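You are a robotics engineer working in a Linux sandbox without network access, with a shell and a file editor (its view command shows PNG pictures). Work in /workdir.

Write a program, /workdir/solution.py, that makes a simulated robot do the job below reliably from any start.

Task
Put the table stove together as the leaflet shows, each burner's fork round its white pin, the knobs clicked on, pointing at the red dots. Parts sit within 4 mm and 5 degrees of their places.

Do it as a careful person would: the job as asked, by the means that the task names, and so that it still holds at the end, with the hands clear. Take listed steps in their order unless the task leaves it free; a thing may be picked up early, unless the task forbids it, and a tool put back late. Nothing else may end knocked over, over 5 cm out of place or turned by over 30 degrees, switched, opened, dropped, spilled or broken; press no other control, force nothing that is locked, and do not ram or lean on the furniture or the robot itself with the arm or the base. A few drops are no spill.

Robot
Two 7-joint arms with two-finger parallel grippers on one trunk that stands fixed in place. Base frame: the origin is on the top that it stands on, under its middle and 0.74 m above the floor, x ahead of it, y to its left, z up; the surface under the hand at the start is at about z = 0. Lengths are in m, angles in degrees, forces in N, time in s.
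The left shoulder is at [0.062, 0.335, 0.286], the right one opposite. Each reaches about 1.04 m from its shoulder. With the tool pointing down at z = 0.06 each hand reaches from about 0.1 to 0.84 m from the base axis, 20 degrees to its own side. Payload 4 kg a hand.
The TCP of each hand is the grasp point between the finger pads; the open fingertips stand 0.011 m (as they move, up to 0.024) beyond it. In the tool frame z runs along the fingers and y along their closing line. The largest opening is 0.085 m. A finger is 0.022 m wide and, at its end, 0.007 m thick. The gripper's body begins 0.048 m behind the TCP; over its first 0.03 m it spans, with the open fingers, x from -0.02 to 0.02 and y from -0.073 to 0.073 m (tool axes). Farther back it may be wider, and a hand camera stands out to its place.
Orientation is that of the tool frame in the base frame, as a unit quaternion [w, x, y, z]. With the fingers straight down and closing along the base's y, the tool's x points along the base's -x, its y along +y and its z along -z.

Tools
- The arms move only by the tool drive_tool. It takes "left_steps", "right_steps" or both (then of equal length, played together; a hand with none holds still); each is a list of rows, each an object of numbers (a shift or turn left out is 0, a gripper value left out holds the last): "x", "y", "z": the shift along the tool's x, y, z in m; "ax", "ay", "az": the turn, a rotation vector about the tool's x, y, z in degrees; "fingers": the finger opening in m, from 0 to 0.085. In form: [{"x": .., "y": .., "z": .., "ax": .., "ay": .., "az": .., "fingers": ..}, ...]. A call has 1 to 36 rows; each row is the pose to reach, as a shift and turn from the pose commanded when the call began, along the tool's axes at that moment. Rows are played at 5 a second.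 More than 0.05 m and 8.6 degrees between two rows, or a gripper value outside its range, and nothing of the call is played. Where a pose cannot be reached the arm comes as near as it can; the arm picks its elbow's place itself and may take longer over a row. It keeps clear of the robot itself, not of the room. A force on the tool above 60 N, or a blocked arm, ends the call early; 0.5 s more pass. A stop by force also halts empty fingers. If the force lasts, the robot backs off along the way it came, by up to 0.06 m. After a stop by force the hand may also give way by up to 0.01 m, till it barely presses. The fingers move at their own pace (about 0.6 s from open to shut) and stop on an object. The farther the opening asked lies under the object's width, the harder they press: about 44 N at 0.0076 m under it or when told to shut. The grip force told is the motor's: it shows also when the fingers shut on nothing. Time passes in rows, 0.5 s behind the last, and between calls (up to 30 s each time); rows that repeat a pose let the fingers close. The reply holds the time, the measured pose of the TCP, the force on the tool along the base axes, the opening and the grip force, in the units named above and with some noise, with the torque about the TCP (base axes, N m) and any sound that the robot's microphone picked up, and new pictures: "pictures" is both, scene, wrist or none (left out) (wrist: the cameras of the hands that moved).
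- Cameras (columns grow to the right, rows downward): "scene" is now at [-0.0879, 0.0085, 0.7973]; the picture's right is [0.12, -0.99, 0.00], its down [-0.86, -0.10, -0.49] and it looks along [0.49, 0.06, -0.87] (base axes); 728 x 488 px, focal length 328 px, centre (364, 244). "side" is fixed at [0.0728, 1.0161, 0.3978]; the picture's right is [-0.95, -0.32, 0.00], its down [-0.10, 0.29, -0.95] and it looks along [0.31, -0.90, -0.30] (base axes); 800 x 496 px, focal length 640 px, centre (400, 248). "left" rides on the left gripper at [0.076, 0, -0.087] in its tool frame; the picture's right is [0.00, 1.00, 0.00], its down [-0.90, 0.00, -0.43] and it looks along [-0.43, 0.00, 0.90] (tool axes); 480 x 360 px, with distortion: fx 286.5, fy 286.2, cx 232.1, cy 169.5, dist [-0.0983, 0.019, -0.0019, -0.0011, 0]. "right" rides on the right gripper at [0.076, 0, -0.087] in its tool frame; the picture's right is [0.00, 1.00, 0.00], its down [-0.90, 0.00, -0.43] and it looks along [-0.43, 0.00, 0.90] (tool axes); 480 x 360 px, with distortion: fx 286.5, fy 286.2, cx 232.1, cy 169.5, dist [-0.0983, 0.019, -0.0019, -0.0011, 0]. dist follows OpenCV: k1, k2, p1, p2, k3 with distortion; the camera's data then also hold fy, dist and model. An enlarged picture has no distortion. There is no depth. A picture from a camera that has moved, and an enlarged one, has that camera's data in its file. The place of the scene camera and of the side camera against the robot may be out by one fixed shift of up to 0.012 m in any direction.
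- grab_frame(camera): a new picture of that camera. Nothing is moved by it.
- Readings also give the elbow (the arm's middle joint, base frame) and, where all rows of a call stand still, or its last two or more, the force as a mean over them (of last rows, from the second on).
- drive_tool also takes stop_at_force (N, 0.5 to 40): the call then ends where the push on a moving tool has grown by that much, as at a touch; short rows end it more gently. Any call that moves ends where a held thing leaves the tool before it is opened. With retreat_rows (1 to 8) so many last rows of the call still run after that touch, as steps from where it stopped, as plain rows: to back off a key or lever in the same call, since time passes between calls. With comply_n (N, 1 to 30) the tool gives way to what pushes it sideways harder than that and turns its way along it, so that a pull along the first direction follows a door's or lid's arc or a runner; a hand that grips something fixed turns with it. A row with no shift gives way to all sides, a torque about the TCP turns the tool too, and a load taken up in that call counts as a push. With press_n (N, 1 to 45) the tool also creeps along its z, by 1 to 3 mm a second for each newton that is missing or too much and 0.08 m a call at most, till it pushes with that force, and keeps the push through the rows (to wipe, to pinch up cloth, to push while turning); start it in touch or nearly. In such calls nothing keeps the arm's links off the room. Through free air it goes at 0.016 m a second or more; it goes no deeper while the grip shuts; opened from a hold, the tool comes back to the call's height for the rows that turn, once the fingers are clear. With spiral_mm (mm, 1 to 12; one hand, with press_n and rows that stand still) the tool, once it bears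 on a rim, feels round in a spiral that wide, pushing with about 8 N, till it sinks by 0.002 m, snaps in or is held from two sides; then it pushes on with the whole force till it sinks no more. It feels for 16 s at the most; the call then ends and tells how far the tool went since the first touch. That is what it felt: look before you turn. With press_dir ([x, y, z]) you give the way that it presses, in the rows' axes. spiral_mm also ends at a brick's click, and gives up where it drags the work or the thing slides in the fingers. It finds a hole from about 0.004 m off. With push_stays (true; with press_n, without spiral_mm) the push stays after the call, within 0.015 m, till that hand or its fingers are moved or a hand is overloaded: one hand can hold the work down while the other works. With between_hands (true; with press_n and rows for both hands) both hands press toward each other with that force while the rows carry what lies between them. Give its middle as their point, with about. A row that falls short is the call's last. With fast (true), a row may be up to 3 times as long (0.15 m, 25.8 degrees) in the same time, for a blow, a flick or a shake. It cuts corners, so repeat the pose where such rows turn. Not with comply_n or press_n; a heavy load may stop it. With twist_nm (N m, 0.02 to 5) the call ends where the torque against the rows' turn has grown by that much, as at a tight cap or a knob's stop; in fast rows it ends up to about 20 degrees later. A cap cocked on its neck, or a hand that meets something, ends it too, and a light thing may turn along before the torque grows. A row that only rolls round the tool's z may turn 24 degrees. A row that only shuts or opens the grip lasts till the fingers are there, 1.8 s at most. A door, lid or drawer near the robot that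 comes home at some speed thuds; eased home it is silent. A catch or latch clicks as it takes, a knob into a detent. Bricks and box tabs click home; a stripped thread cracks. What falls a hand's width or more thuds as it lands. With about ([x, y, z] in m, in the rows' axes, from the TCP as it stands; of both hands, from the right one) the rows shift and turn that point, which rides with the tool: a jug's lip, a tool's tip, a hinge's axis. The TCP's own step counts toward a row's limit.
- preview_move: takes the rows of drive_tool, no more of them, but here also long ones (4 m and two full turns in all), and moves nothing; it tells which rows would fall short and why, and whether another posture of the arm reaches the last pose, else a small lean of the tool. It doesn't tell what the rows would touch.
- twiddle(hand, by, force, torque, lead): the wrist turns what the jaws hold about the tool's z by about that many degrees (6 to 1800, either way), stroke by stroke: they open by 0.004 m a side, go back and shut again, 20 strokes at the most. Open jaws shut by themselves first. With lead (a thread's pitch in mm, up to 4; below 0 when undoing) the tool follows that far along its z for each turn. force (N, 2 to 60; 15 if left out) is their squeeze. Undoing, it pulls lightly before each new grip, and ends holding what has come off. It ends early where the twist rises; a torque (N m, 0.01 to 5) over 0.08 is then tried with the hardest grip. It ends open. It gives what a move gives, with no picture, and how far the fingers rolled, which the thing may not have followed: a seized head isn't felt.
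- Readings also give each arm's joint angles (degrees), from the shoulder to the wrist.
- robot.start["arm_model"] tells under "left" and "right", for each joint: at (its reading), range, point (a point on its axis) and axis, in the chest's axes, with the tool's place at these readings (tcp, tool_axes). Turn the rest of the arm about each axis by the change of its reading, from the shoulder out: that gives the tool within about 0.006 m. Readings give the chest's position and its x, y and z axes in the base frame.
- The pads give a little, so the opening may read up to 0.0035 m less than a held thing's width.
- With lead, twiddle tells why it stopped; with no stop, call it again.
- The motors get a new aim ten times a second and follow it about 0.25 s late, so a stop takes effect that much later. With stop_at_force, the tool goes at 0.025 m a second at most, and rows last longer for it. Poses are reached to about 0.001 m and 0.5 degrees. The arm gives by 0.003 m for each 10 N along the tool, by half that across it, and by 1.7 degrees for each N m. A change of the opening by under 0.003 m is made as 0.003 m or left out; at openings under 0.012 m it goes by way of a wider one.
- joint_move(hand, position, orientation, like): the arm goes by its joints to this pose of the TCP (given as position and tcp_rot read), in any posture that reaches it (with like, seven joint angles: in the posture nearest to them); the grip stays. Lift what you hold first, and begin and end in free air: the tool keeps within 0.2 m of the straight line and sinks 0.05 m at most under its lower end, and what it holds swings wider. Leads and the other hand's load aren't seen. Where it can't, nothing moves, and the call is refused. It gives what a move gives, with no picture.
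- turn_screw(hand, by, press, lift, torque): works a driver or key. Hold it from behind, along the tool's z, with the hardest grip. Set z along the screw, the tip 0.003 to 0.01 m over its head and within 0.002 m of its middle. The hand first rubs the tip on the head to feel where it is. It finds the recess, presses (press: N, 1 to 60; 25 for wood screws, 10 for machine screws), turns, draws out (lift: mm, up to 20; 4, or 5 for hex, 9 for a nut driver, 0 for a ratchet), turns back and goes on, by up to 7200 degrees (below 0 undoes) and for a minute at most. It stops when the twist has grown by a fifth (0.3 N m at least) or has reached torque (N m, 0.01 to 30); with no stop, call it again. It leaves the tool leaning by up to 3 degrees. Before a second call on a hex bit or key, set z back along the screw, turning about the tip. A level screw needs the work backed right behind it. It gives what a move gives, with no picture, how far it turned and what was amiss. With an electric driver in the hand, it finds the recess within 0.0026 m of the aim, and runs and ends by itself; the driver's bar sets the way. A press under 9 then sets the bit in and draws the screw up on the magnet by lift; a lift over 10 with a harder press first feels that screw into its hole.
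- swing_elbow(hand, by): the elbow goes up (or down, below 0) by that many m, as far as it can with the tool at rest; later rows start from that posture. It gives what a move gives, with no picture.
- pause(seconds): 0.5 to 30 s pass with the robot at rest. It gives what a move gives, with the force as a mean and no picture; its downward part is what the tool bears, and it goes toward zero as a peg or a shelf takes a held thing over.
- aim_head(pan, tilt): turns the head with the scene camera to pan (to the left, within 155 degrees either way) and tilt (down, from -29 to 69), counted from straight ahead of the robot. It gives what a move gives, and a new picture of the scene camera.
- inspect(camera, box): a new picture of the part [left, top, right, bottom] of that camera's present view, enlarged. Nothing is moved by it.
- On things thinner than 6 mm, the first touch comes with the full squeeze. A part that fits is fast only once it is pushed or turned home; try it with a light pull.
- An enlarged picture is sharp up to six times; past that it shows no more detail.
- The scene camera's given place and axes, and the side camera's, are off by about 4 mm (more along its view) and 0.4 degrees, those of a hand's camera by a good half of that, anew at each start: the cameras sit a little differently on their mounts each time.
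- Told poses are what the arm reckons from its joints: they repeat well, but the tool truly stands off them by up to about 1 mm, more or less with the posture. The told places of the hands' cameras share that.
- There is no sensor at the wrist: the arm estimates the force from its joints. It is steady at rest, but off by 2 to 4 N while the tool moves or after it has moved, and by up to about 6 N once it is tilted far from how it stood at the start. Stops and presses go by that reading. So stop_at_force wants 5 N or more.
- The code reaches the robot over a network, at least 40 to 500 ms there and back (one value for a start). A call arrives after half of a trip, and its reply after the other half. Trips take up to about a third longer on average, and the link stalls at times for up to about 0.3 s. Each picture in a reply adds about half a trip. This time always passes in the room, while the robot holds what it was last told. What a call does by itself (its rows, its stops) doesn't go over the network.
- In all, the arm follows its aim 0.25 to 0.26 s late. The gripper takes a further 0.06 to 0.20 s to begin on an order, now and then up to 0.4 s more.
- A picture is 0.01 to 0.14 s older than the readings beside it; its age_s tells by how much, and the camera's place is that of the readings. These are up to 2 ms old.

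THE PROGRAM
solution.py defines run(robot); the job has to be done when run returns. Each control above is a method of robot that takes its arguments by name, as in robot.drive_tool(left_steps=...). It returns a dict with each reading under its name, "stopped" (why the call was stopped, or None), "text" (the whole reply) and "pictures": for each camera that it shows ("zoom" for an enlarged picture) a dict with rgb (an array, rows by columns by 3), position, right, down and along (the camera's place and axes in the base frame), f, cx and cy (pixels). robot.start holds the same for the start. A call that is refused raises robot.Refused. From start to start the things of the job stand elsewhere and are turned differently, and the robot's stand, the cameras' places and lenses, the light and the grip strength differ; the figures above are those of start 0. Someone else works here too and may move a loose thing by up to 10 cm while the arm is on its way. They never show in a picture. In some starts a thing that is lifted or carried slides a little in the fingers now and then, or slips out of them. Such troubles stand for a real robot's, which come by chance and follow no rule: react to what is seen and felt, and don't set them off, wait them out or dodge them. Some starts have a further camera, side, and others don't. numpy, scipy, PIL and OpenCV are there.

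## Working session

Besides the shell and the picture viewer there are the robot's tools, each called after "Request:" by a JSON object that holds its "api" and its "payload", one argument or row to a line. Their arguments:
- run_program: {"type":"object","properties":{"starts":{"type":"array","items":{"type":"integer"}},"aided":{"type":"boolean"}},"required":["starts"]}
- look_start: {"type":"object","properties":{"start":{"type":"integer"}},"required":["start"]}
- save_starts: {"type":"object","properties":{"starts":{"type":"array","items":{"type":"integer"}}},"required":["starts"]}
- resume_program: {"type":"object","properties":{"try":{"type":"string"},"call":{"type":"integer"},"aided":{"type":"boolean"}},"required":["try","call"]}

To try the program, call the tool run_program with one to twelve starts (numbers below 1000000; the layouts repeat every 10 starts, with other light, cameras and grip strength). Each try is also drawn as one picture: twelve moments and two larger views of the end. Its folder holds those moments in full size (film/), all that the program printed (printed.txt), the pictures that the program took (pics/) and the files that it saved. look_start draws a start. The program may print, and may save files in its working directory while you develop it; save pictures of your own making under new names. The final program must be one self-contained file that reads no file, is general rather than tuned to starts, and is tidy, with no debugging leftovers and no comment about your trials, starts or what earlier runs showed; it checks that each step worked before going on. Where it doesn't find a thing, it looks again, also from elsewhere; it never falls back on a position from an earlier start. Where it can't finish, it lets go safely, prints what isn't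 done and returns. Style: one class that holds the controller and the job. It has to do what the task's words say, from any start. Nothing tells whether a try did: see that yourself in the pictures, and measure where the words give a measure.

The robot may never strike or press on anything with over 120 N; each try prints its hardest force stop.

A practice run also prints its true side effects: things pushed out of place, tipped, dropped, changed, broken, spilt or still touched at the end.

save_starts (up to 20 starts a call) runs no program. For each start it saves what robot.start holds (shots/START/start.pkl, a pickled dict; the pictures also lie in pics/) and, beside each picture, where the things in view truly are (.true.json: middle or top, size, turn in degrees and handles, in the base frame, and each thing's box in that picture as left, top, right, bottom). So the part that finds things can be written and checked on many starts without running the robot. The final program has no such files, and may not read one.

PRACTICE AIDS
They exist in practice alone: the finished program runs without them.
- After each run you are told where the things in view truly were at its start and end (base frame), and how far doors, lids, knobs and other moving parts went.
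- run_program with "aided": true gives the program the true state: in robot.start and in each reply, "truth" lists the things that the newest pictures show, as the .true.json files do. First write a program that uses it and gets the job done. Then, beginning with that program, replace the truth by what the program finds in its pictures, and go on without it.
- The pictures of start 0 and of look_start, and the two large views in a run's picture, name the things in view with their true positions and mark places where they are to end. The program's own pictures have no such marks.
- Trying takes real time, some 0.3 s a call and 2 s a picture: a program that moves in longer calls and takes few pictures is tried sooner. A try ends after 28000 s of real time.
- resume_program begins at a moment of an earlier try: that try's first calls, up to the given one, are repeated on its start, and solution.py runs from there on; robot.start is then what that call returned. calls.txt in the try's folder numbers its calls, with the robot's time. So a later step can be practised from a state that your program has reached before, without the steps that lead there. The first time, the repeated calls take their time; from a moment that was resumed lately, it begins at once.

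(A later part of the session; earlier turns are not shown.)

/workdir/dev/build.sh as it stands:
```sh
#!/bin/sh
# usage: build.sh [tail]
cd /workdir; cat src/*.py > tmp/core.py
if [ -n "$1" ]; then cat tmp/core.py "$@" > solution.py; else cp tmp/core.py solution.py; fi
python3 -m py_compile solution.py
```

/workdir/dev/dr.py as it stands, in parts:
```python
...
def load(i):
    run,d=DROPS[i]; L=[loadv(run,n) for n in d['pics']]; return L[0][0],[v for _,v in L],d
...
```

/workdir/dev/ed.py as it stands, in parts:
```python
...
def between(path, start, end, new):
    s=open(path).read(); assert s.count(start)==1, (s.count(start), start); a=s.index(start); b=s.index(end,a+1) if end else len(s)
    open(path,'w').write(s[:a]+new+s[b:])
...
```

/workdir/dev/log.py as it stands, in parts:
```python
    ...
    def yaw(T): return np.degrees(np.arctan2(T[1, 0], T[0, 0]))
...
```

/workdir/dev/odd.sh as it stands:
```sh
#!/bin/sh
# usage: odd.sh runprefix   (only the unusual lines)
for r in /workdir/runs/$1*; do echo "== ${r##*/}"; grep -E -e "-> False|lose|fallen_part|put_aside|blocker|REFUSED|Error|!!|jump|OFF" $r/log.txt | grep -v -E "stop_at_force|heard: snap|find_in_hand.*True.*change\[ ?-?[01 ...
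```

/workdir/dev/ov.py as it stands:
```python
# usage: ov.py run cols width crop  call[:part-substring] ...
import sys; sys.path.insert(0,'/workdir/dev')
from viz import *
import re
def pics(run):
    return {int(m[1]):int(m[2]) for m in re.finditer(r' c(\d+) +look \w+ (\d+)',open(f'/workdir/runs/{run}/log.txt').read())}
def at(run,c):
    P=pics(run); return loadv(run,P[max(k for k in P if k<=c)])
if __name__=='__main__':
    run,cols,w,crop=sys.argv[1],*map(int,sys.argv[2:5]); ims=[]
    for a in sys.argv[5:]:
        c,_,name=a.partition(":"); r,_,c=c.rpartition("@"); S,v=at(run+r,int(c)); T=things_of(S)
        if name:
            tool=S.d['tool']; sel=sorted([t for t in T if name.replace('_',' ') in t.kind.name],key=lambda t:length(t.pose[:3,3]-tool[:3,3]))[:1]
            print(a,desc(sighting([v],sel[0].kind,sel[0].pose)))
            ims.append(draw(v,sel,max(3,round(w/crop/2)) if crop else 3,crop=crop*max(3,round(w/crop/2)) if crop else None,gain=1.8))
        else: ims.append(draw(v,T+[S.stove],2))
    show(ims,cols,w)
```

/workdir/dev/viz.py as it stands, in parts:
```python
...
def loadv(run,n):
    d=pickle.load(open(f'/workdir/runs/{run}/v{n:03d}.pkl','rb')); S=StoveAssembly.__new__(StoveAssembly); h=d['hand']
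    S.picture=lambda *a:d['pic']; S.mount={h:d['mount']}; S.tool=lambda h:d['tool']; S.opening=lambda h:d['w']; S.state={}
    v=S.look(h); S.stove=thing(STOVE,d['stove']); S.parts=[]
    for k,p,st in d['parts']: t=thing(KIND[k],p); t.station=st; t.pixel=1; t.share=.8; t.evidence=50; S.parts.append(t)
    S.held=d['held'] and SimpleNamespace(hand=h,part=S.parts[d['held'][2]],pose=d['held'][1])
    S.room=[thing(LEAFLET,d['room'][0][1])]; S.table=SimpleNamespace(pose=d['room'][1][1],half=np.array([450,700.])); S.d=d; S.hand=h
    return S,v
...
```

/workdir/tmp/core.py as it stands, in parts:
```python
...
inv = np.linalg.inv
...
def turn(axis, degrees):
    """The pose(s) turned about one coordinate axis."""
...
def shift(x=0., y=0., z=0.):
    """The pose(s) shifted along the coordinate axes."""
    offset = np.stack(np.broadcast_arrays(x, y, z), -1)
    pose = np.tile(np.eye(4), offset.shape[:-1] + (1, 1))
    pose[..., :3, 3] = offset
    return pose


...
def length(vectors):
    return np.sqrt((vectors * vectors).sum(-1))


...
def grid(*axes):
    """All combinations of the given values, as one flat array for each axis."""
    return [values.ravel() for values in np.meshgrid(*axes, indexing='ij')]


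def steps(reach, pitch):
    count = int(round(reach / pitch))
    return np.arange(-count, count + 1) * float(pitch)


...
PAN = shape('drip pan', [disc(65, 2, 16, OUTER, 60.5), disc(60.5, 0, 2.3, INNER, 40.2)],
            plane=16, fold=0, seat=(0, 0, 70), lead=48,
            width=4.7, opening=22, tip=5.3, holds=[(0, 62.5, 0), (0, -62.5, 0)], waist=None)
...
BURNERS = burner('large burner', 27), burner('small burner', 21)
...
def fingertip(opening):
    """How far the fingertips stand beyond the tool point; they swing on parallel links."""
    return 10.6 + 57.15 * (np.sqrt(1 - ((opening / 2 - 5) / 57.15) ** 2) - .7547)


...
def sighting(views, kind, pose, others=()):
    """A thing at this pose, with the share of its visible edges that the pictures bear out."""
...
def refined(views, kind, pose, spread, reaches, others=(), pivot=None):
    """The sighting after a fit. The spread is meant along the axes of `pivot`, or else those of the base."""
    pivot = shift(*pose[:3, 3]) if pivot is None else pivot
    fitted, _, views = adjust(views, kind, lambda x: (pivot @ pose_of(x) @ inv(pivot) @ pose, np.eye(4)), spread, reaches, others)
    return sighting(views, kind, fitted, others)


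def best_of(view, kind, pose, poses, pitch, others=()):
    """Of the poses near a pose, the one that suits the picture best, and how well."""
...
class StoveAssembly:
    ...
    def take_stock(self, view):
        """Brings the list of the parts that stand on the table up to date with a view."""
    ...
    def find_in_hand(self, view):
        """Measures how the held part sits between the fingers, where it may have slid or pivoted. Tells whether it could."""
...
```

```bash
cd /workdir; grep DROP runs/020_start64/log.txt; dev/odd.sh 020_start64 190 | grep -v -E "set_on_table.*False|travel.*False|None None" | tail -48
```

```text
 232 c49   DROP drip pan [447. -17. 218.] stove 11
1166 c332   DROP large flame ring [408. 108. 228.] stove 2
1450 c446   DROP large burner cap [315. -33. 204.] stove 20
1760 c582   DROP pan support [459. 361. 192.]  -14
1982 c671   DROP knob ring [294.  58. 180.] stove 7
c50 !! drive_tool ['heard: thud']
c52 > lose drip pan<430.8 -73.5 182.8 y125.6 t12.1>s0.95n130 True
c67 fallen_part 3 drip pan [435. -70. 0.] 115 -> drip pan<436.9 -72.5 82.4 y64.4 t14.9>s0.78n632 T15 E[ 0.8 -0.3 0.1] tt15/15
c82 fallen_part 6 drip pan [439. -73. 90.] 15 -> drip pan<436.9 -72.4 82.2 y113.2 t15.0>s0.78n1229 T15 E[ 0.8 -0.2 -0. ] tt15/15
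c135 !! joint_move ['heard: thud', 'stopped (left hand): the held thing left the tool; the commanded pose is now the measured one']
c136 > lose large burner<309.4 261.0 125.9 y-6.3 t1.5>s0.85n186 True
c152 fallen_part 3 large burner [310. 255. 0.] 115 -> large burner<308.4 300.8 0.0 y2.5 t0.0>s0.85n695 T0 E[ 2.2 0.2 -0.5]dy0 tt0/0 OFF
c167 fallen_part 6 large burner [308. 301. 15.] 15 -> large burner<308.3 300.8 0.0 y2.3 t0.0>s0.82n1454 T0 E[ 2. 0.3 -0.5]dy0 tt0/0
c216 feel right <258.9 109.5 111.0 y65.5 t0.3> 7 -> False 
c219 find_in_hand -> True s0.42 change[2.8 0.2 4.5][ 1.1 19.8 9.5] E[-1.2 -3.9 -6.6]dy-0 tt19/20 OFF
c223 feel right <262.2 121.2 114.2 y76.3 t19.9> 7 -> False 
c232 feel right <263.4 123.2 113.0 y74.2 t23.0> 7 -> False 
c233 set_on_stove 0 -> False 
c241 > lose large burner<315.0 265.0 0.0 y-120.0 t0.0>s0.88n186 False
c247 put_aside -> None 
c335 > lose large flame ring<407.9 108.3 199.0 y70.9 t1.1>s0.98n123 True
c350 fallen_part 3 large flame ring [410. 105. 0.] 115 -> large flame ring<416.3 122.2 73.8 y14.3 t10.6>s0.88n398 T11 E[1.9 0.1 0.3] tt11/11
c365 fallen_part 6 large flame ring [418. 123. 83.] 15 -> large flame ring<416.2 122.3 73.9 y-173.2 t10.7>s0.88n816 T11 E[1.8 0.2 0.4] tt11/11
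c447 !! drive_tool ['heard: thud']
c449 > lose large burner cap<322.0 -40.3 178.3 y-101.1 t20.5>s0.86n70 True
c464 fallen_part 3 large burner cap [310. -45. 0.] 115 -> large burner cap<342.1 -67.7 71.0 y13.2 t1.8>s0.79n300 T2 E[ 1.9 -0.6 0.9] tt1/2
c479 fallen_part 6 large burner cap [342. -68. 79.] 15 -> large burner cap<342.1 -67.5 70.9 y13.2 t1.6>s0.78n620 T2 E[ 1.9 -0.4 0.8] tt1/2
c585 > lose pan support<470.8 378.0 98.6 y77.7 t14.4>s0.98n204 True
c600 fallen_part 3 pan support [460. 380. 0.] 115 -> pan support<488.9 328.1 0.0 y-36.4 t0.0>s0.92n754 T0 E[0.9 0.1 0. ]dy-0 tt0/0
c615 fallen_part 6 pan support [489. 328. 37.] 15 -> pan support<488.9 328.2 0.0 y-36.4 t0.0>s0.94n1553 T0 E[0.9 0.2 0. ]dy-0 tt0/0
c674 > lose knob ring<295.5 54.9 158.6 y-6.1 t9.0>s0.93n107 True
c689 fallen_part 3 knob ring [285. 55. 0.] 115 -> knob ring<255.7 58.9 94.6 y-93.7 t9.3>s0.81n331 T171 E[0.6 0.2 0.2] tt171/171
c704 fallen_part 6 knob ring [256. 58. 90.] 15 -> knob ring<255.7 58.8 94.7 y-68.6 t9.5>s0.82n590 T171 E[0.7 0.1 0.2] tt171/171
c745 find_in_hand -> True s0.74 change[-12.5 -0.3 -1.5][-2.2 1.2 0.6] E[ 4. 7.7 10.3] tt171/170 OFF
c753 feel left <630.1 271.8 25.8 y-84.3 t73.8> 19 -> False 
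c755 REFUSED joint_move it found no way there; nothing moved
c756 REFUSED joint_move it found no way there; nothing moved
c756 REFUSED joint_move it found no way there; nothing moved
c756 REFUSED joint_move it found no way there; nothing moved
c759 find_in_hand -> False s0.44 change[0. 0. 0.][-0. 0. -0.] E[0.9 0.7 0.5] tt167/170
c760 slide left <522.2 201.1 104.3 y-77.1 t6.4> -> False err[ -0.6 -10.7 25.2] 2.9 q[-17 34 -3 94 7 52 54] F[-12.4, -10.6, 42.4] w48.0
c768 > lose knob ring<420.0 195.0 12.7 y91.4 t9.5>s0.82n590 True
c786 fallen_part 3 knob ring [410. 205. 0.] 115 -> knob ring<420.1 196.7 10.3 y139.7 t0.4>s0.69n552 T180 E[1.1 0.8 0.8] tt180/180
c804 fallen_part 6 knob ring [420. 197. 6.] 15 -> knob ring<420.2 196.7 10.0 y51.4 t0.2>s0.71n1069 T180 E[1.2 0.7 0.5] tt180/180
c804 put_aside -> None 
c812 feel left <422.0 200.3 24.0 y62.2 t48.0> 1.5 -> False 
c813 > lose knob ring<418.3 193.3 10.0 y50.1 t0.2>s0.66n133 True
c889 fallen_part 3 knob ring [335. 55. 0.] 115 -> knob ring<442.8 30.5 125.3 y-4.7 t48.5>s0.52n264 T48 E[ 15.6 -108.4 123.3] tt180/48 OFF
c1088 fallen_part 3 knob ring [785. 305. 0.] 115 -> knob ring<839.9 403.5 -4.9 y97.2 t53.3>s0.48n376 T53 E[413.5 266.5 -7.3] tt180/53 OFF
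c1152 fallen_part 3 knob ring [ 535. -170. 0.] 115 -> knob ring<608.3 -137.2 72.3 y-89.7 t83.5>s0.46n343 T83 E[ 173.8 -273.9 67.8] tt180/83 OFF
c1167 fallen_part 6 knob ring [ 604. -137. 73.] 15 -> knob ring<618.1 -131.2 56.5 y98.9 t63.3>s0.47n560 T117 E[ 192.1 -268.4 49.5] tt180/117 OFF
c1167 pick knob ring 1 -> False 
c1167 blocker knob ring<618.1 -131.2 56.5 y98.9 t63.3>s0.47n560 -> None 
```

```bash
cd /workdir; det() { awk -v a=$2 -v b=$3 '{c=substr($2,2)+0} (c>=a && c<=b)' runs/$1/log.txt | grep -v -E "look_at|look left|look right|take_stock" | sed -E 's/ +/ /g; s/^ ?[0-9]+ //; s/ view//' | cut -c1-${4:-200}; }; cat > dev/det.sh <<'E'
#!/bin/sh
awk -v a=$2 -v b=$3 '{c=substr($2,2)+0} (c>=a && c<=b)' /workdir/runs/$1/log.txt | grep -v -E "look_at|look left|look right|take_stock.*\[\]" | sed -E 's/ +/ /g; s/^ ?[0-9]+ //; s/ view//; s/err\[[^]]*\] 0\.[0-9] //' | cut -c1-${4:-190}
E
chmod +x dev/det.sh; dev/det.sh 020_start64 205 224; echo ....; dev/det.sh 020_start64 705 768 170
```

```text
c205 measure large burner<307.1 299.9 0.0 y2.6 t0.0>s0.88n186 2 -> True large burner<307.1 299.9 0.0 y2.6 t0.0>s0.88n186
c206 slide right <307.1 299.9 60.7 y92.6 t0.0> -> True q[ 68 64 1 45 -1 71 -24] F[0.6, -0.1, 1.1] w72.4
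c207 slide right <307.1 299.9 38.7 y92.6 t0.0> {'stop_at_force': 8} -> True q[ 68 65 1 46 -1 68 -24] F[-0.4, 0.2, 1.5] w72.4
c207 feel right <307.1 299.9 38.7 y92.6 t0.0> 1.5 -> True 
c208 fingers right 0 -> None w54.0
c209 find_in_hand -> True s0.89 change[0.2 0.6 0.1][-0.5 0.1 -0.2] E[ 0.5 -0.6 -0. ]dy1 tt0/0
c210 slide right <307.1 299.9 128.7 y92.6 t0.0> -> True q[ 68 61 1 39 -1 80 -24] F[-0.1, -0.9, -1.4] w54.0
c210 pick large burner<307.1 299.9 0.0 y2.6 t0.0>s0.88n186 0 -> True 
c211 travel right <258.5 110.0 186.9 y64.7 t0.5> -> True q[66 30 -1 90 1 61 0] F[0.2, 0.4, -0.4] w53.6
c212 find_in_hand -> True s0.90 change[0.7 0. 0.1][ 0. -0.1 0.7] E[0.5 0.7 1.5]dy6 tt1/0 OFF
c212 find_stove -> None stove<342.9 71.3 0.0 y-25.0 t0.0>s0.71n152
c213 slide right <258.9 109.3 157.0 y65.5 t0.5> -> True q[65 32 0 92 1 56 -1] F[-0.7, -0.6, -1.0] w53.6
c214 find_in_hand -> True s0.86 change[-0.2 -0.2 -0. ][0.3 0. 0.1] E[0.1 1.2 0.6]dy7 tt1/0 OFF
c214 find_stove -> None stove<342.6 71.0 0.0 y-25.1 t0.0>s0.72n147
c215 slide right <258.9 109.5 111.0 y65.5 t0.3> {'stop_at_force': 8} -> False q[65 34 0 94 1 52 -1] F[-0.3, -0.6, 0.3] w53.6
c216 slide right <258.9 109.5 111.0 y65.5 t0.3> {'stop_at_force': 15} -> False q[65 35 0 95 1 51 -1] F[-1.5, -0.2, 1.2] w53.2
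c216 feel right <258.9 109.5 111.0 y65.5 t0.3> 7 -> False 
c217 slide right <258.9 109.3 187.0 y65.5 t0.5> -> True q[65 30 1 90 0 61 0] F[-0.8, -0.7, -0.1] w53.2
c218 travel right <258.9 109.5 187.0 y65.5 t0.3> -> True q[65 30 0 90 0 61 0] F[-1.2, -0.4, 1.3] w53.2
c219 find_in_hand -> True s0.42 change[2.8 0.2 4.5][ 1.1 19.8 9.5] E[-1.2 -3.9 -6.6]dy-0 tt19/20 OFF
c219 find_stove -> None stove<342.7 70.9 0.0 y-25.0 t0.0>s0.71n166
c220 slide right <262.4 120.8 160.1 y75.4 t19.8> -> True q[66 47 2 65 -3 88 -7] F[-0.3, -1.5, -0.4] w53.2
c221 find_in_hand -> True s0.76 change[-0.5 0.2 0.3][-0. 0.1 0.8] E[-1.5 -6. -4.2]dy-1 tt1/0 OFF
c221 find_stove -> None stove<342.5 70.6 0.0 y-25.0 t0.0>s0.71n165
c222 slide right <262.2 121.2 114.2 y76.3 t19.9> {'stop_at_force': 8} -> False q[66 49 2 68 -3 83 -7] F[-1.3, 0.3, 1.2] w53.2
c223 slide right <262.2 121.2 114.2 y76.3 t19.9> {'stop_at_force': 15} -> False q[66 49 2 68 -4 83 -7] F[0.9, -0.4, -1.2] w53.2
c223 feel right <262.2 121.2 114.2 y76.3 t19.9> 7 -> False 
c224 slide right <262.4 120.8 190.1 y75.4 t19.8> -> True q[66 46 2 63 -3 91 -7] F[-1.2, -1.6, -1.8] w53.2
....
c705 travel right <184.4 101.4 263.8 y150.0 t10.0> -> True q[ 78 24 3 86 -11 75 -65] F[-1.3, -0.3, -0.3] w85.0
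c710 travel right <304.4 68.7 263.8 y-0.0 t10.0> -> True q[54 28 -1 79 8 80 51] F[0.1, -2.3, 1.6] w85.0
c715 travel right <239.8 4.6 263.8 y-90.0 t10.0> -> True q[ 60 7 -3 109 7 56 144] F[1.5, -0.7, -0.9] w85.0
c719 sits_right knob ring<207.1 -1.7 70.0 y-115.0 t0.0>s0.80n107 [view,view,view] -> True knob ring<207.0 -2.2 70.1 y-115.0 t0.2>s0.87n314
c719 sits_right pan support<259.0 109.8 70.0 y-25.0 t0.0>s0.94n187 [view,view,view] -> True pan support<258.6 110.0 70.8 y-24.6 t0.0>s0.90n791
c719 sits_right large burner cap<259.0 109.8 112.4 y20.0 t0.0>s0.90n70 [view,view,view] -> True large burner cap<258.1 109.2 112.8 y20.0 t0.3>s0.77n188
c719 sits_right large flame ring<259.0 109.8 100.0 y-175.0 t0.0>s0.87n123 [view,view,view] -> True large flame ring<259.0 109.8 100.0 y-175.0 t0.0>s0.00n0
c719 sits_right large burner<259.0 109.8 76.0 y-25.0 t0.0>s0.95n186 [view,view,view] -> True large burner<258.5 109.5 76.1 y-27.5 t0.9>s0.73n107
c719 sits_right drip pan<259.0 109.8 70.0 y35.0 t0.0>s0.78n130 [view,view,view] -> True drip pan<258.5 110.4 70.4 y35.0 t0.2>s0.86n250
c720 travel right <374.9 47.3 263.8 y120.0 t10.0> -> True q[ 54 30 3 75 -11 80 -61] F[-0.7, -0.9, 0.6] w85.0
c725 travel right <462.5 -41.1 263.8 y-30.0 t10.0> -> True q[31 31 -1 74 9 80 58] F[0.4, -0.7, 0.3] w85.0
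c730 travel right <374.4 -64.3 263.8 y-120.0 t10.0> -> True q[ 40 10 -4 105 5 56 154] F[-1.8, 1.0, 0.1] w85.0
c734 sits_right pan support<425.8 32.1 70.0 y-115.0 t0.0>s0.93n189 [view,view,view] -> True pan support<425.2 33.0 70.6 y-114.3 t0.1>s0.92n782
c734 sits_right small burner cap<425.8 32.1 112.4 y50.0 t0.0>s0.96n55 [view,view,view] -> True small burner cap<426.2 33.8 112.9 y50.0 t0.2>s0.82n157
c734 sits_right small flame ring<425.8 32.1 100.0 y65.0 t0.0>s1.00n92 [view,view,view] -> True small flame ring<425.8 32.1 100.0 y65.0 t0.0>s0.00n0
c734 sits_right small burner<425.8 32.1 76.0 y-25.0 t0.0>s0.95n161 [view,view,view] -> True small burner<425.5 32.8 75.9 y-26.8 t0.9>s0.66n107
c734 sits_right drip pan<425.8 32.1 70.0 y110.0 t0.0>s0.78n127 [view,view,view] -> True drip pan<426.6 32.7 70.3 y110.0 t0.0>s0.91n329
c734 review -> None 
c734 carry knob ring<295.5 54.9 158.6 y-6.1 t9.0>s0.93n107 1 -> None 
c734 work_on knob ring 1 -> None 
c734 > work_on knob ring 1
c734 plan knob ring<255.7 58.8 94.7 y-68.6 t9.5>s0.82n590 1 -> plan left c19.9 lean132 w48 stNone spotNone 
c734 > carry knob ring<255.7 58.8 94.7 y-68.6 t9.5>s0.82n590 1
c734 plan knob ring<255.7 58.8 94.7 y-68.6 t9.5>s0.82n590 1 -> plan left c19.9 lean132 w48 stNone spotNone 
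c736 travel right <189.8 -574.1 368.0 y-62.0 t0.0> -> True q[-59 -5 -2 100 0 85 0] F[-1.6, -1.0, -1.2] w85.0
c738 travel left <221.4 2.3 183.6 y-113.8 t39.3> -> True q[-82 38 -2 91 24 85 22] F[1.0, 0.5, 0.4] w63.6
c739 measure knob ring<255.7 58.8 94.7 y-68.6 t9.5>s0.82n590 4 -> True knob ring<259.5 53.5 94.7 y-69.7 t9.5>s0.39n84
c739 plan knob ring<255.7 58.8 94.7 y-68.6 t9.5>s0.82n590 1 -> plan left c19.0 lean132 w48 stNone spotNone 
c740 slide left <240.9 34.9 137.1 y-113.8 t39.3> -> True q[-79 39 -1 100 26 75 20] F[0.9, -1.4, 1.2] w63.6
c741 measure knob ring<255.7 58.8 94.7 y-68.6 t9.5>s0.82n590 2 -> True knob ring<256.5 58.9 94.7 y-71.1 t9.5>s0.69n36
c742 slide left <246.7 44.7 123.2 y-113.8 t39.3> -> True q[-78 40 -1 102 27 72 20] F[0.3, -1.3, -0.2] w63.6
c743 slide left <253.9 56.7 106.2 y-113.8 t39.3> {'stop_at_force': 8} -> True q[-78 41 0 105 28 68 19] F[0.4, -1.6, 1.1] w63.6
c743 feel left <253.9 56.7 106.2 y-113.8 t39.3> 1.5 -> True 
c744 fingers left 0 -> None w48.0
c745 find_in_hand -> True s0.74 change[-12.5 -0.3 -1.5][-2.2 1.2 0.6] E[ 4. 7.7 10.3] tt171/170 OFF
c746 slide left <253.9 56.7 196.2 y-113.8 t39.3> -> True q[-78 31 0 101 26 80 26] F[0.8, -2.1, -0.1] w48.0
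c746 pick knob ring<255.7 58.8 94.7 y-68.6 t9.5>s0.82n590 1 -> True 
c746 set_on_table array(360, 18, 2, 4, 4) -> False 
c746 set_on_table array(360, 18, 2, 4, 4) -> False 
c746 set_on_table array(360, 18, 2, 4, 4) -> False 
c746 set_on_table array(360, 18, 2, 4, 4) -> False 
c748 travel left <492.4 166.4 139.8 y-104.3 t73.8> -> False err[ 3.6 9. 10.7] 2.7 q[ 16 62 -4 83 -52 94 150] F[-2.3, 16.0, 25.7] w48.0
c749 travel left <630.1 271.8 139.8 y-84.3 t73.8> -> True q[ 24 69 -3 64 -60 94 135] F[-2.4, -0.3, -0.4] w48.0
c750 find_in_hand -> True s0.44 change[14.9 -0.3 1.8][ 1.4 -35.4 -0.5] E[ 0.4 -0.1 0. ] tt92/92
c751 slide left <630.1 271.8 109.8 y-84.3 t73.8> -> True q[ 24 72 -3 63 -60 93 136] F[-1.9, -0.5, 2.4] w48.0
c752 slide left <630.1 271.8 25.8 y-84.3 t73.8> {'stop_at_force': 8} -> False q[ 23 75 -2 61 -60 93 137] F[-1.1, -1.7, 3.6] w48.0
c753 slide left <630.1 271.8 25.8 y-84.3 t73.8> {'stop_at_force': 15} -> False q[ 23 75 -2 60 -60 93 137] F[-2.3, -1.3, 2.7] w48.0
c753 feel left <630.1 271.8 25.8 y-84.3 t73.8> 19 -> False 
c754 slide left <630.1 271.8 139.8 y-84.3 t73.8> -> True q[ 24 69 -3 64 -60 94 135] F[-1.7, -2.0, -2.0] w48.0
c754 set_on_table array(360, 18, 2, 4, 4) -> False 
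c754 set_on_table array(360, 18, 2, 4, 4) -> False 
c755 REFUSED joint_move it found no way there; nothing moved
c755 travel left <416.2 189.5 134.3 y42.9 t6.4> -> False err[210.8 84.1 93.6] 145.9 q[ 24 60 -2 66 -62 98 129] F[-0.1, -1.2, -2.0] w48.0
c756 REFUSED joint_move it found no way there; nothing moved
c756 travel left <521.2 154.5 134.3 y42.9 t6.4> -> False err[104.8 120.3 132.7] 145.9 q[ 23 57 0 65 -63 101 126] F[-2.4, -0.4, -1.0] w48.0
c756 REFUSED joint_move it found no way there; nothing moved
c756 travel left <343.3 265.6 134.3 y-17.1 t6.4> -> False err[282.7 9.2 132.7] 104.8 q[ 23 57 0 65 -63 101 126] F[-2.4, -0.4, -1.0] w48.0
c756 REFUSED joint_move it found no way there; nothing moved
c756 travel left <389.8 225.3 134.3 y122.9 t6.4> -> False err[236.2 49.5 132.7] 153.0 q[ 23 57 0 65 -63 101 126] F[-2.4, -0.4, -1.0] w48.0
c758 travel left <522.2 201.1 134.3 y-77.1 t6.4> -> True q[-19 33 -1 96 9 51 52] F[0.3, -1.5, -1.8] w48.0
c759 find_in_hand -> False s0.44 change[0. 0. 0.][-0. 0. -0.] E[0.9 0.7 0.5] tt167/170
c760 slide left <522.2 201.1 104.3 y-77.1 t6.4> -> False err[ -0.6 -10.7 25.2] 2.9 q[-17 34 -3 94 7 52 54] F[-12.4, -10.6, 42.4] w48.0
c761 slide left <522.2 201.1 134.3 y-77.1 t6.4> -> True q[-18 33 -2 96 9 51 52] F[0.8, -2.3, -0.9] w48.0
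c762 travel left <416.2 189.5 134.3 y42.9 t6.4> -> True q[-19 27 0 108 -4 52 -59] F[0.2, -0.9, -2.6] w48.0
c763 find_in_hand -> True s0.60 change[ 0.5 0.5 -0.5][0.1 3.6 0. ] E[0.3 0.3 0.8] tt167/167
c764 slide left <415.9 190.0 104.3 y43.2 t9.4> -> True q[-16 31 -1 108 -6 49 -55] F[4.0, 1.8, -0.1] w48.0
c765 slide left <415.9 190.0 20.3 y43.2 t9.4> {'stop_at_force': 8} -> False q[-16 39 -1 111 -7 38 -54] F[0.2, 0.7, 0.0] w48.0
c765 feel left <415.9 190.0 20.3 y43.2 t9.4> 19 -> True 
c766 fingers left 62.0 -> None w56.8
c767 slide left <419.6 191.6 57.9 y43.0 t9.4> -> True q[-16 36 -1 110 -7 42 -54] F[-1.0, -1.2, -4.2] w56.8
c768 slide left <431.3 195.3 131.8 y43.0 t9.4> -> True q[-16 29 0 104 -6 55 -54] F[0.4, -1.5, -4.5] w56.8
c768 set_on_table array(360, 18, 1, 4, 4) -> True 
c768 > lose knob ring<420.0 195.0 12.7 y91.4 t9.5>s0.82n590 True
```

```bash
cd /workdir; dev/build.sh; OMP_NUM_THREADS=1 python3 dev/ov.py 020_start64 2 700 0 209 212 214 221
```

```text
(no output)
```

View /workdir/tmp/a.png

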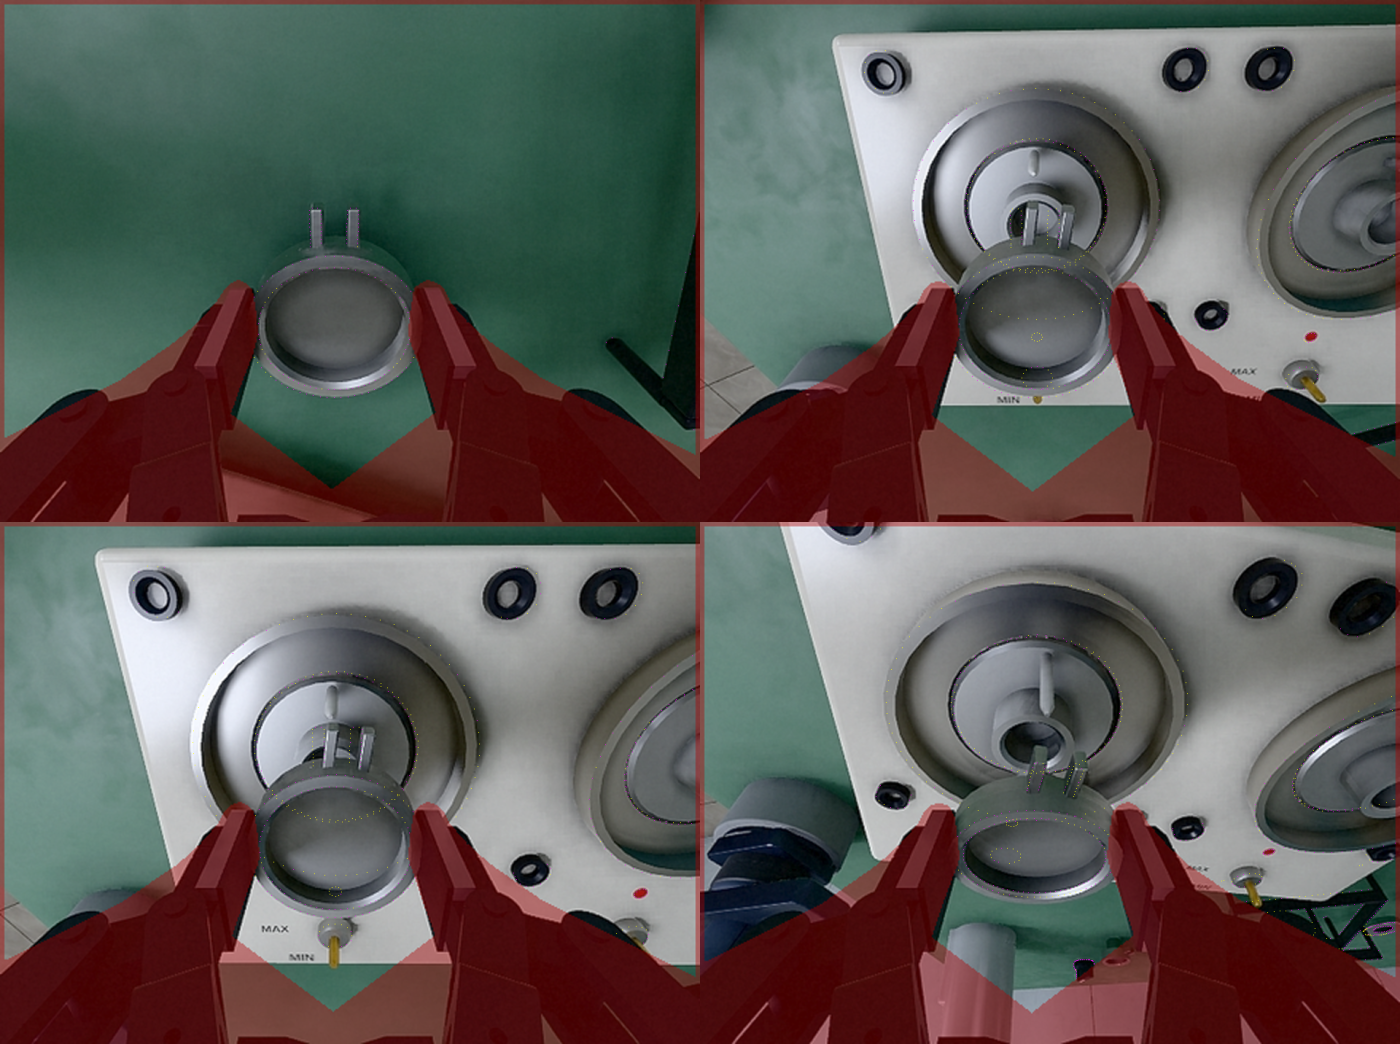

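```bash
cd /workdir; cat tmp/ih.py; cat dev/es.py | head -30; cat dev/ft.py | head -50
```

```text
# replays the in-hand sequences of runs
import sys; sys.path.insert(0,'/workdir/dev')
from ov import *
import collections
R=collections.defaultdict(list); ST=collections.defaultdict(list)
for run in sys.argv[1:]:
    held=None
    for n in range(1,len(glob.glob(f'/workdir/runs/{run}/v*.pkl'))+1):
        d=pickle.load(open(f'/workdir/runs/{run}/v{n:03d}.pkl','rb'))
        if not d['held']: held=None; continue
        S,v=loadv(run,n); k=S.held.part.kind
        if held is None: held=(S.held.pose,S.held.pose); first=True
        old=S.held.pose; S.held.pose,S.held.settled=held; S.held.width=k.width; t0=time.time(); ok=S.find_in_hand(v); jump=S.held.settled is not held[1]; held=(S.held.pose,S.held.settled)
        T=[t for t in d['truth'] or [] if t['name']==k.name]
        if not T: continue
        def err(P):
            c=(d['tool']@P@shift(0,5.5*(k in BURNERS),k.high[2]/2))[:3,3]; t=min(T,key=lambda t:length(1000*np.array(t['centre'])-c)); e=c-1000*np.array(t['centre'])
            return turn(Z,-yaw(d['tool']))[:3,:3]@e,t['tilt']
        e,tt=err(S.held.pose); eo,_=err(old); sh=sighting([v],k,d['tool']@S.held.pose).share
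        if jump or not ok or abs(e).max()>2.2: print(run[-7:],n,k.name,ok,'jump' if jump else '',f'{sh:.2f}',e,'prev-old',eo,tt,f'{tilt_of(d["tool"]@S.held.pose):.0f} {time.time()-t0:.0f}s')
        if tt<4 and ok: R[k.name.replace('large ','').replace('small ','')].append(np.r_[e,sh*10])
for k,e in R.items(): print(k,len(e),np.mean(e,0),np.std(e,0),np.abs(e).max(0),np.min(e,0)[3])
import sys; sys.path.insert(0,'/workdir/dev')
from viz import *
import re,collections
for run in sorted(sum([glob.glob(f'/workdir/runs/{a}*') for a in sys.argv[1:]],[])):
    if not glob.glob(run+'/log.txt'): continue
    E=collections.defaultdict(list); hand=None; yaw_=0; st=collections.defaultdict(list); kind=''; cal=[]
    for l in open(run+'/log.txt'):
        m=re.search(r'(travel|slide) (left|right) <\S+ \S+ \S+ y(\S+)',l)
        if m: hand=m[2]; yaw_=float(m[3])
        m=re.search(r'> work_on (.*) \d',l)
        if m: kind=m[1].split()[-1] if 'knob ring' not in l else 'kring'
        m=re.search(r'find_in_hand.*True.* E\[([^\]]*)\]',l)
        if m: E[hand].append(turn(Z,-yaw_)[:3,:3]@np.array(m[1].split(),float))
        m=re.search(r'find_stove.*>s(\S+)n(\d+)',l)
        if m: st[kind].append(float(m[1]))
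        m=re.search(r' calibrate (\w+).*>(\[.*\])',l)
        if m: cal.append(m[2].replace(', ',' '))
    print(run[-11:],' '.join(f'{h[0]}{np.mean(e,0)}±{np.std(e,0)}' for h,e in sorted(E.items())),'|',' '.join(f'{k}{np.mean(v):.2f}' for k,v in st.items())); 
    if run[-2:] in ('20','21'): print('     ',*cal)
import sys; sys.path.insert(0,'/workdir/dev')
from dr import *
import core
def centre(f): return (f.pose@shift(0,5.5*(f.kind in BURNERS),f.kind.high[2]/2))[:3,3]
def scene(i):
    S,V,d=load(i); kind=KIND[d['kind']]; P=1000*np.array(d['truth']['centre'])
    others=[S.stove]+S.room+S.parts+[thing(TRUNK,np.eye(4))]+[thing(COLUMN,shift(*SHOULDER[h][:2,3])) for h in HANDS]
    return S,V,d,kind,P,others
GT={**pickle.load(open('/workdir/tmp/gt0.pkl','rb')),**pickle.load(open('/workdir/tmp/gt1.pkl','rb'))}
if __name__=='__main__':
  out=sys.argv[1]; R={}
  for i in map(int,sys.argv[2:]):
    if not DROPS[i][1]['truth']: continue
    S,V,d,kind,P,others=scene(i); t0=time.time()
    c=P*(1,1,1)+(30,-20,0)
    F=fallen_part(V,kind,c,110,others); F=F or []
    good=lambda f: length(centre(f)-P)<4 and abs(tilt_of(f.pose)-d['truth']['tilt'])<6
    g=next((k for k,f in enumerate(F) if good(f)),None); b=next((f for f in F if not good(f)),None)
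    fm=lambda f: f"e{length(centre(f)-P):.1f} t{tilt_of(f.pose):.0f} s{f.share:.2f} n{f.count*f.kind.pitch/f.kind.radius:.0f} c{sum(colour_fits(v,kind,f.pose) for v in V)}"
    print(i,kind.name[-9:],f'v{sum(in_sight(v,moved(GT.get(i,shift(*P)),kind.points[::7]),others).mean()>.5 for v in V)}','t',d['truth']['tilt'],'z',round(P[2]),'| rank',g,fm(F[g]) if g is not None else '','| bad',b and fm(b),f'{time.time()-t0:.0f}s',flush=True)
    R[i]=[(f.pose,f.share,f.evidence) for f in F]; pickle.dump(R,open(f'/workdir/tmp/{out}.pkl','wb'))
```

```bash
cd /workdir; cat > tmp/e.py <<'E'
import sys; sys.path.insert(0,'dev'); from ed import *
between(D,'''    def find_in_hand(self''','''    # ------------------------------------------------------------ placing''','''    def find_in_hand(self, view):
        """Measures how the held part sits between the fingers, where it may have slid or pivoted. Tells whether it could."""
        held, kind, tool = self.held, self.held.part.kind, self.tool(self.held.hand)
        pose, pinch = tool @ held.settled, tool @ shift(z=fingertip(held.width) - 5)
        reaches = 3, 2, 1.2, .8, .6
        unmoved = refined([view], kind, pose, (2, .7, .5, 1.5, 2, 1), reaches, pivot=pinch)
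        for reach, pitch, tips, sags in ((5, 1, 0, 4.5), (13.5, 1.5, 55, 9)):
            along, deep = grid(steps(reach, pitch), steps(.6 * reach, pitch))
            slides, twists = (pinch @ shift(along, 0, deep) @ inv(pinch))[:, None], turn(Z, steps(12 * (kind in BURNERS), 2))
            tip, sag = grid(steps(tips, 2.5), steps(sags * (kind is PAN), 1.5))
            tries = [best_of(view, kind, tipped, (slides @ tipped @ twists).reshape(-1, 4, 4), pitch)
                     for tipped in pinch @ turn(Y, tip) @ turn(X, sag) @ inv(pinch) @ pose]
            found = max((refined([view], kind, start, (3, .7, 2, 2, 3, 1), reaches, pivot=pinch)
                         for _, start in sorted(tries, key=lambda attempt: -attempt[0])[:6]), key=lambda fit: fit.evidence)
            shifted = found.share > unmoved.share + .1
            found = found if shifted else unmoved
            if found.share > .5:
                if kind in BURNERS:  # only its fork shows whether it has twisted
                    turned = max(found.pose @ turn(Z, steps(20, 1)), key=lambda pose: sighting([view], kind, pose).marked)
                    turned = refined([view], kind, turned, (1, .5, .5, 1, 1, 1), reaches[2:], pivot=pinch)
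                    if turned.marked > found.marked + .1:
                        found, shifted = turned, True
                held.pose = inv(tool) @ found.pose
                held.settled = held.pose if shifted else held.settled
                return True
        return False

''')
E
python3 tmp/e.py; dev/build.sh; cat > tmp/tw.py <<'E'
# replays the in-hand sequences of burners: twist
import sys; sys.path.insert(0,'/workdir/dev')
from ov import *
Y_=[]
for run in sorted(p.split('/')[-1] for a in sys.argv[1:] for p in glob.glob(f'/workdir/runs/{a}*')):
    held=None; out=[]
    for n in range(1,len(glob.glob(f'/workdir/runs/{run}/v*.pkl'))+1):
        d=pickle.load(open(f'/workdir/runs/{run}/v{n:03d}.pkl','rb'))
        if not d['held'] or not d['held'][0].endswith('burner'):
            if held: out.append('|')
            held=None; continue
        S,v=loadv(run,n); k=S.held.part.kind
        if held is None: held=(S.held.pose,S.held.pose)
        S.held.pose,S.held.settled=held; S.held.width=k.width; t0=time.time(); ok=S.find_in_hand(v); jump=S.held.settled is not held[1]; held=(S.held.pose,S.held.settled)
        T=[t for t in d['truth'] or [] if t['name']==k.name]
        if not T or T[0]['tilt']>25: continue
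        P=d['tool']@S.held.pose; dy=(yaw(P)-T[0]['yaw']+180)%360-180; e=(P@shift(0,5.5,15.5))[:3,3]-1000*np.array(T[0]['centre'])
        out.append(f"{dy:.0f}{'j' if jump else ''}{'' if ok else 'F'}m{sighting([v],k,P).marked*10:.0f}"+(f"E{length(e):.0f}" if length(e)>2.5 else '')); Y_.append(dy)
    print(run[-11:],*out,flush=True)
print(np.std(Y_),np.abs(Y_).max(),time.time()-t0)
E
OMP_NUM_THREADS=1 python3 tmp/tw.py 020 018 > tmp/o1 & OMP_NUM_THREADS=1 python3 tmp/tw.py 017 019; wait; cat tmp/o1
```

```text
017_start20
017_start21 0m9 -0m8 -0m8 | 0m8 0m7 0m8 |
017_start22
017_start36 0m8 0m7 0m7 | -0m9 -0m7 1m7 0m6 |
017_start40 -0m9 -0m8 0m7 | 0m9 1m10 1m8 |
017_start44 -0m9 -2m9 0m8 | 1m9 0m6 0m6 0m7 |
019_start50 1m9 1m8 1m8 | -0m10 0m10 0m10 |
019_start51 -0m9 | 49m0E4 |
019_start52 -2jm5 | -1m7 -1m8 | -1m8 1m7 1jm9 2m9 |
019_start53 0m8 0m6 0m5 | -1m8 1m7 0m6 |
019_start54 1m9 0m7 1m7 1m8 | -0m9 0m6 0m8 |
6.662468848358764 49.32570691450354 2.0364644527435303
018_start20 -0m9 1m7 1m7 | -0m9 0m10 0m10 |
018_start22 0m0 19jm5 13jm6 13jm3 15jm4 | -1m8 -1m6 -1m6 |
018_start36 -1m9 -0m6 -0m7 | -0m9 -0m6 0m6 |
018_start37 -13jm3 -22jm6 -23m5 | 0m10 | | -0m10 -0m10 -1m10 |
018_start38 0m10 0m5 0m6 | -1m6 0m7 -1m8 |
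018_start39 -0m9 0m7 1m8 | 1m9 0m7 0m7 |
020_start60 1m10 | 1m9 0m10 | -0m9 0m10 1m10 |
020_start61 -0m9 -0m9 0m5 0m6 | -0m8 0m7 1m7 |
020_start62 -1m0 -0jm4 0m3 2jm1 7jm2 7m2 -13jm2E8 -12m2E7 -12m2E7 | 0m10 -0m8 -1m6 | -2m8 -0m7 -2m7 -2m7 |
020_start63 0m9 0m8 1m8 | -1m9 0m7 0m6 |
020_start64 -0m9 | 1m10 0jm9 1m9 -0jm8E6 -1m6E6 -0m5E8 -0jm6E8 -0m6E8 -1jm6E7 | -1m10 -0m8 0m8 | 0m9 -0m7 -0m6 |
020_start65 -1m6 | 14m3 | 0m9 -1jm7 -0m7 -1jm9E6 -1m6E6 1m4E8 0m4E8 -0m5E9 | -0m10 -0m7 -0m7 | 0m9 -0m8 -0m7 |
5.244995636621184 22.694768859867736 0.2836942672729492
```

```bash
cd /workdir; dev/odd.sh 020_start65 150 | grep -v fallen_part | head -20; dev/odd.sh 020_start62 150 | grep -v fallen_part | head -14;  grep -n "find_in_hand" runs/018_start22/log.txt | sed -n 7,11p | cut -c1-150; grep -n "find_in_hand" runs/018_start37/log.txt | sed -n 7,10p | cut -c1-150
```

```text
== 020_start65
c95 !! drive_tool ['heard: thud']
c97 > lose large burner<189.4 107.8 193.5 y-59.6 t4.9>s0.81n161 True
c169 REFUSED joint_move it found no way there; nothing moved
c169 travel left <400.6 -0.2 190.0 y84.8 t16.8> -> False err[-276.4 86.7 46. ] 40.6 q[-123 2 -1 136 43 64 112] F[-0.2, -2.4, -0.4] w54.1
c169 set_on_stove 0 -> False 
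c178 > lose large burner<237.5 -132.5 0.0 y-40.0 t0.0>s0.78n211 False
c184 put_aside -> None 
c230 feel left <398.8 -1.4 110.2 y-94.5 t0.6> 7 -> False 
c237 feel left <399.5 -12.1 114.0 y-87.9 t19.2> 7 -> False 
c244 feel left <399.6 -14.4 112.9 y-88.1 t23.8> 7 -> False 
c245 set_on_stove 0 -> False 
c252 > lose large burner<237.5 -132.5 0.0 y-140.0 t0.0>s0.91n186 False
c258 put_aside -> None 
c450 > lose pan support<425.7 420.9 109.0 y120.0 t22.8>s0.98n190 True
c516 > lose knob ring<624.9 595.4 100.5 y-110.0 t48.3>s0.93n107 True
c578 feel right <650.0 460.8 18.5 y42.9 t72.2> 1.5 -> False 
c579 > lose knob ring<660.2 470.3 9.1 y163.0 t0.2>s0.62n177 True
c612 pick knob ring 1 -> False 
c623 set_on_table array(359, 18, 2, 4, 4) -> False 
== 020_start62
c112 find_in_hand -> True s0.89 change[1.7 0.5 3.9][ 1. -2. 6.] E[-0.3 0.6 0.6]dy-5 tt3/2 OFF
c116 feel left <417.7 -87.6 116.9 y81.3 t13.3> 7 -> False 
c123 feel left <417.7 -88.9 117.9 y81.3 t11.1> 7 -> False 
c132 feel left <417.4 -89.4 117.6 y81.3 t10.2> 7 -> False 
c133 set_on_stove 0 -> False 
c140 > lose large burner<300.5 -249.8 0.0 y80.0 t0.0>s0.91n161 False
c146 put_aside -> None 
c202 measure small -> False small burner<127.1 -430.3 0.0 y158.9 t0.0>s0.06n161
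c203 pick small burner 1 -> False 
c205 pick small burner 1 -> False 
c239 !! drive_tool ['heard: thud']
c241 > lose large flame ring<357.8 -73.1 180.0 y-57.4 t14.7>s0.98n123 True
c314 find_in_hand -> False s0.31 change[0. 0. 0.][-0. -0. 0.] E[-0.2 -0.3 0.3] tt154/154
141: 311 c112    find_in_hand view  -> True s0.89 change[-0.  -0.2 -0.7][ 0.3 -0.7 -0.1] E[ 0.3 -1.6 -0.1]dy0 tt1/1
146: 316 c117    find_in_hand view  -> True s0.88 change[-0.3  0.1  0. ][ 0.1 -0.1 -0. ] E[-1.1 -1.  -0.4]dy0 tt1/0
150: 318 c119    find_in_hand view  -> True s0.81 change[2.  2.  0.6][-2.4  2.4  0.5] E[ 0.6 -0.7 -1.5]dy0 tt1/3
154: 320 c121    find_in_hand view  -> True s0.91 change[-0.3 -2.2 -2.4][ 1.8 -1.4 -2.5] E[-0.6  0.1  0.9]dy2 tt3/3
158: 321 c123    find_in_hand view  -> True s0.90 change[ 0.4 -0.   0.2][ 0.1  0.3 -0.1] E[-0.1  1.   0.7]dy2 tt0/0
125: 216 c92    find_in_hand view  -> True s0.77 change[ 0.9  0.8 -0.1][-0.8  0.1  0.2] E[ 0.6  0.1 -0.2]dy0 tt1/1
130: 221 c96    find_in_hand view  -> True s0.80 change[ 0.4 -1.2 -0.2][-0.2 -0.1 -0.2] E[0.2 0.8 0.5]dy1 tt0/0
134: 223 c98    find_in_hand view  -> True s0.79 change[0.1 0.1 0.1][ 0. -0.  0.] E[0.3 0.8 0.6]dy0 tt0/0
163: 248 c112    find_in_hand view  -> True s0.96 change[ 0.6 -0.5  0.1][-0.   0.2 -0. ] E[-0.8 -0.3 -0.2]dy0 tt0/0
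```

```bash
cd /workdir; dev/det.sh 020_start65 222 231 170; dev/det.sh 020_start62 104 117 170; OMP_NUM_THREADS=1 python3 dev/ov.py 020_start 3 500 90 65@226:large_burner 65@228:large_burner 65@235:large_burner 62@110:large_burner 62@112:large_burner 62@114:large_burner
```

```text
c222 fingers left 0 -> None w54.1
c223 find_in_hand -> True s0.87 change[-0.1 0.2 -0.7][ 0.4 -0.1 -0.1] E[ 0.1 -0.9 -0.2]dy0 tt1/1
c224 slide left <237.9 -131.4 128.7 y50.2 t0.0> -> True q[ -70 35 2 92 -2 53 -118] F[0.4, -0.7, -1.1] w54.1
c224 pick large burner<237.9 -131.4 0.0 y-39.8 t0.0>s0.91n186 0 -> True 
c225 travel left <401.0 -0.5 186.0 y-95.0 t0.4> -> True q[-42 29 -3 91 1 60 50] F[0.4, 0.1, 0.1] w53.7
c226 find_in_hand -> True s0.67 change[-0.4 -1.2 0.1][-0.2 -0.5 0.6] E[ 1.4 -1. -0.2]dy5 tt0/1 OFF
c226 find_stove -> None stove<307.9 6.4 -0.0 y174.9 t0.0>s0.71n151
c227 slide left <398.7 -1.6 156.1 y-94.6 t0.7> -> True q[-42 31 -3 94 1 55 50] F[0.8, -0.2, -0.3] w53.7
c228 find_in_hand -> True s0.70 change[ 0.2 -0.2 0.1][0.1 0.2 0.1] E[ 0.5 -0.6 0.7]dy5 tt0/0 OFF
c228 find_stove -> None stove<308.1 6.7 -0.0 y174.9 t0.0>s0.76n138
c229 slide left <398.8 -1.4 110.2 y-94.5 t0.6> {'stop_at_force': 8} -> False q[-42 33 -3 96 1 50 50] F[1.1, 0.3, 0.5] w53.7
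c230 slide left <398.8 -1.4 110.2 y-94.5 t0.6> {'stop_at_force': 15} -> False q[-42 34 -3 97 2 49 49] F[1.0, -0.7, 2.0] w53.7
c230 feel left <398.8 -1.4 110.2 y-94.5 t0.6> 7 -> False 
c231 slide left <398.7 -1.6 186.1 y-94.6 t0.7> -> True q[-41 28 -4 92 1 59 49] F[-0.1, -0.4, 0.0] w53.7
c104 slide left <203.2 495.5 62.1 y99.2 t16.0> -> True q[ 64 27 -1 136 -18 31 -20] F[-1.2, 1.1, -1.0] w72.4
c105 slide left <204.2 489.5 41.0 y99.2 t16.0> {'stop_at_force': 8} -> True q[ 64 31 -2 138 -20 25 -18] F[0.0, 0.1, 0.7] w72.4
c105 feel left <204.2 489.5 41.0 y99.2 t16.0> 1.5 -> True 
c106 fingers left 0 -> None w53.6
c107 find_in_hand -> True s0.88 change[ 0.8 0.2 -0.3][ 0.4 -0.1 -0. ] E[ 0.2 -1. 0. ]dy-1 tt0/0
c108 slide left <204.2 489.5 131.0 y99.2 t16.0> -> True q[ 60 14 3 133 -14 46 -26] F[-0.3, -0.3, -0.8] w53.6
c108 pick large burner<204.2 489.7 0.0 y-155.8 t0.0>s0.91n161 0 -> True 
c111 travel left <417.9 -85.9 188.9 y75.0 t15.9> -> True q[ -41 33 -1 86 -17 55 -107] F[-0.2, -1.3, 1.7] w52.0
c112 find_in_hand -> True s0.89 change[1.7 0.5 3.9][ 1. -2. 6.] E[-0.3 0.6 0.6]dy-5 tt3/2 OFF
c112 find_stove -> None stove<326.9 -84.4 0.0 y180.0 t0.0>s0.75n144
c113 slide left <417.7 -87.6 163.1 y81.2 t13.9> -> True q[ -44 35 2 88 -16 51 -114] F[0.4, 0.6, 2.2] w52.0
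c114 find_in_hand -> True s0.79 change[-0.6 -0.3 0.1][ 0.2 -0.6 -0. ] E[-0.7 0.4 0.8]dy-5 tt1/1 OFF
c114 find_stove -> None stove<326.6 -84.6 0.0 y-179.9 t0.0>s0.71n103
c115 slide left <417.7 -87.6 116.9 y81.3 t13.3> {'stop_at_force': 8} -> False q[ -44 36 2 90 -17 47 -113] F[0.7, 0.8, -0.4] w52.0
c116 slide left <417.7 -87.6 116.9 y81.3 t13.3> {'stop_at_force': 15} -> False q[ -44 37 2 89 -17 48 -113] F[-0.1, 1.7, 0.9] w52.0
c116 feel left <417.7 -87.6 116.9 y81.3 t13.3> 7 -> False 
c117 slide left <417.7 -87.6 193.1 y81.2 t13.9> -> True q[ -45 33 3 85 -16 56 -115] F[0.2, -0.7, 0.2] w52.0
65@226:large_burner large burner [399.7  -0.6 147.5] y175.4 t0.2 sh0.44 mk0.29 vis0.90 ev-2
65@228:large_burner large burner [398.9  -1.8 118.3] y174.9 t0.3 sh0.74 mk0.38 vis0.87 ev93
65@235:large_burner large burner [399.9  -2.2 118.6] y174.8 t0.2 sh0.72 mk0.69 vis0.93 ev91
62@110:large_burner large burner [203.8 489.1   0.4] y-155.6 t0.2 sh0.64 mk0.00 vis0.91 ev48
62@112:large_burner large burner [418.6 -84.9 148.1] y179.9 t0.0 sh0.19 mk0.00 vis0.88 ev-59
62@114:large_burner large burner [418.6 -84.7 118.1] y179.8 t0.1 sh0.72 mk0.18 vis0.94 ev69
```

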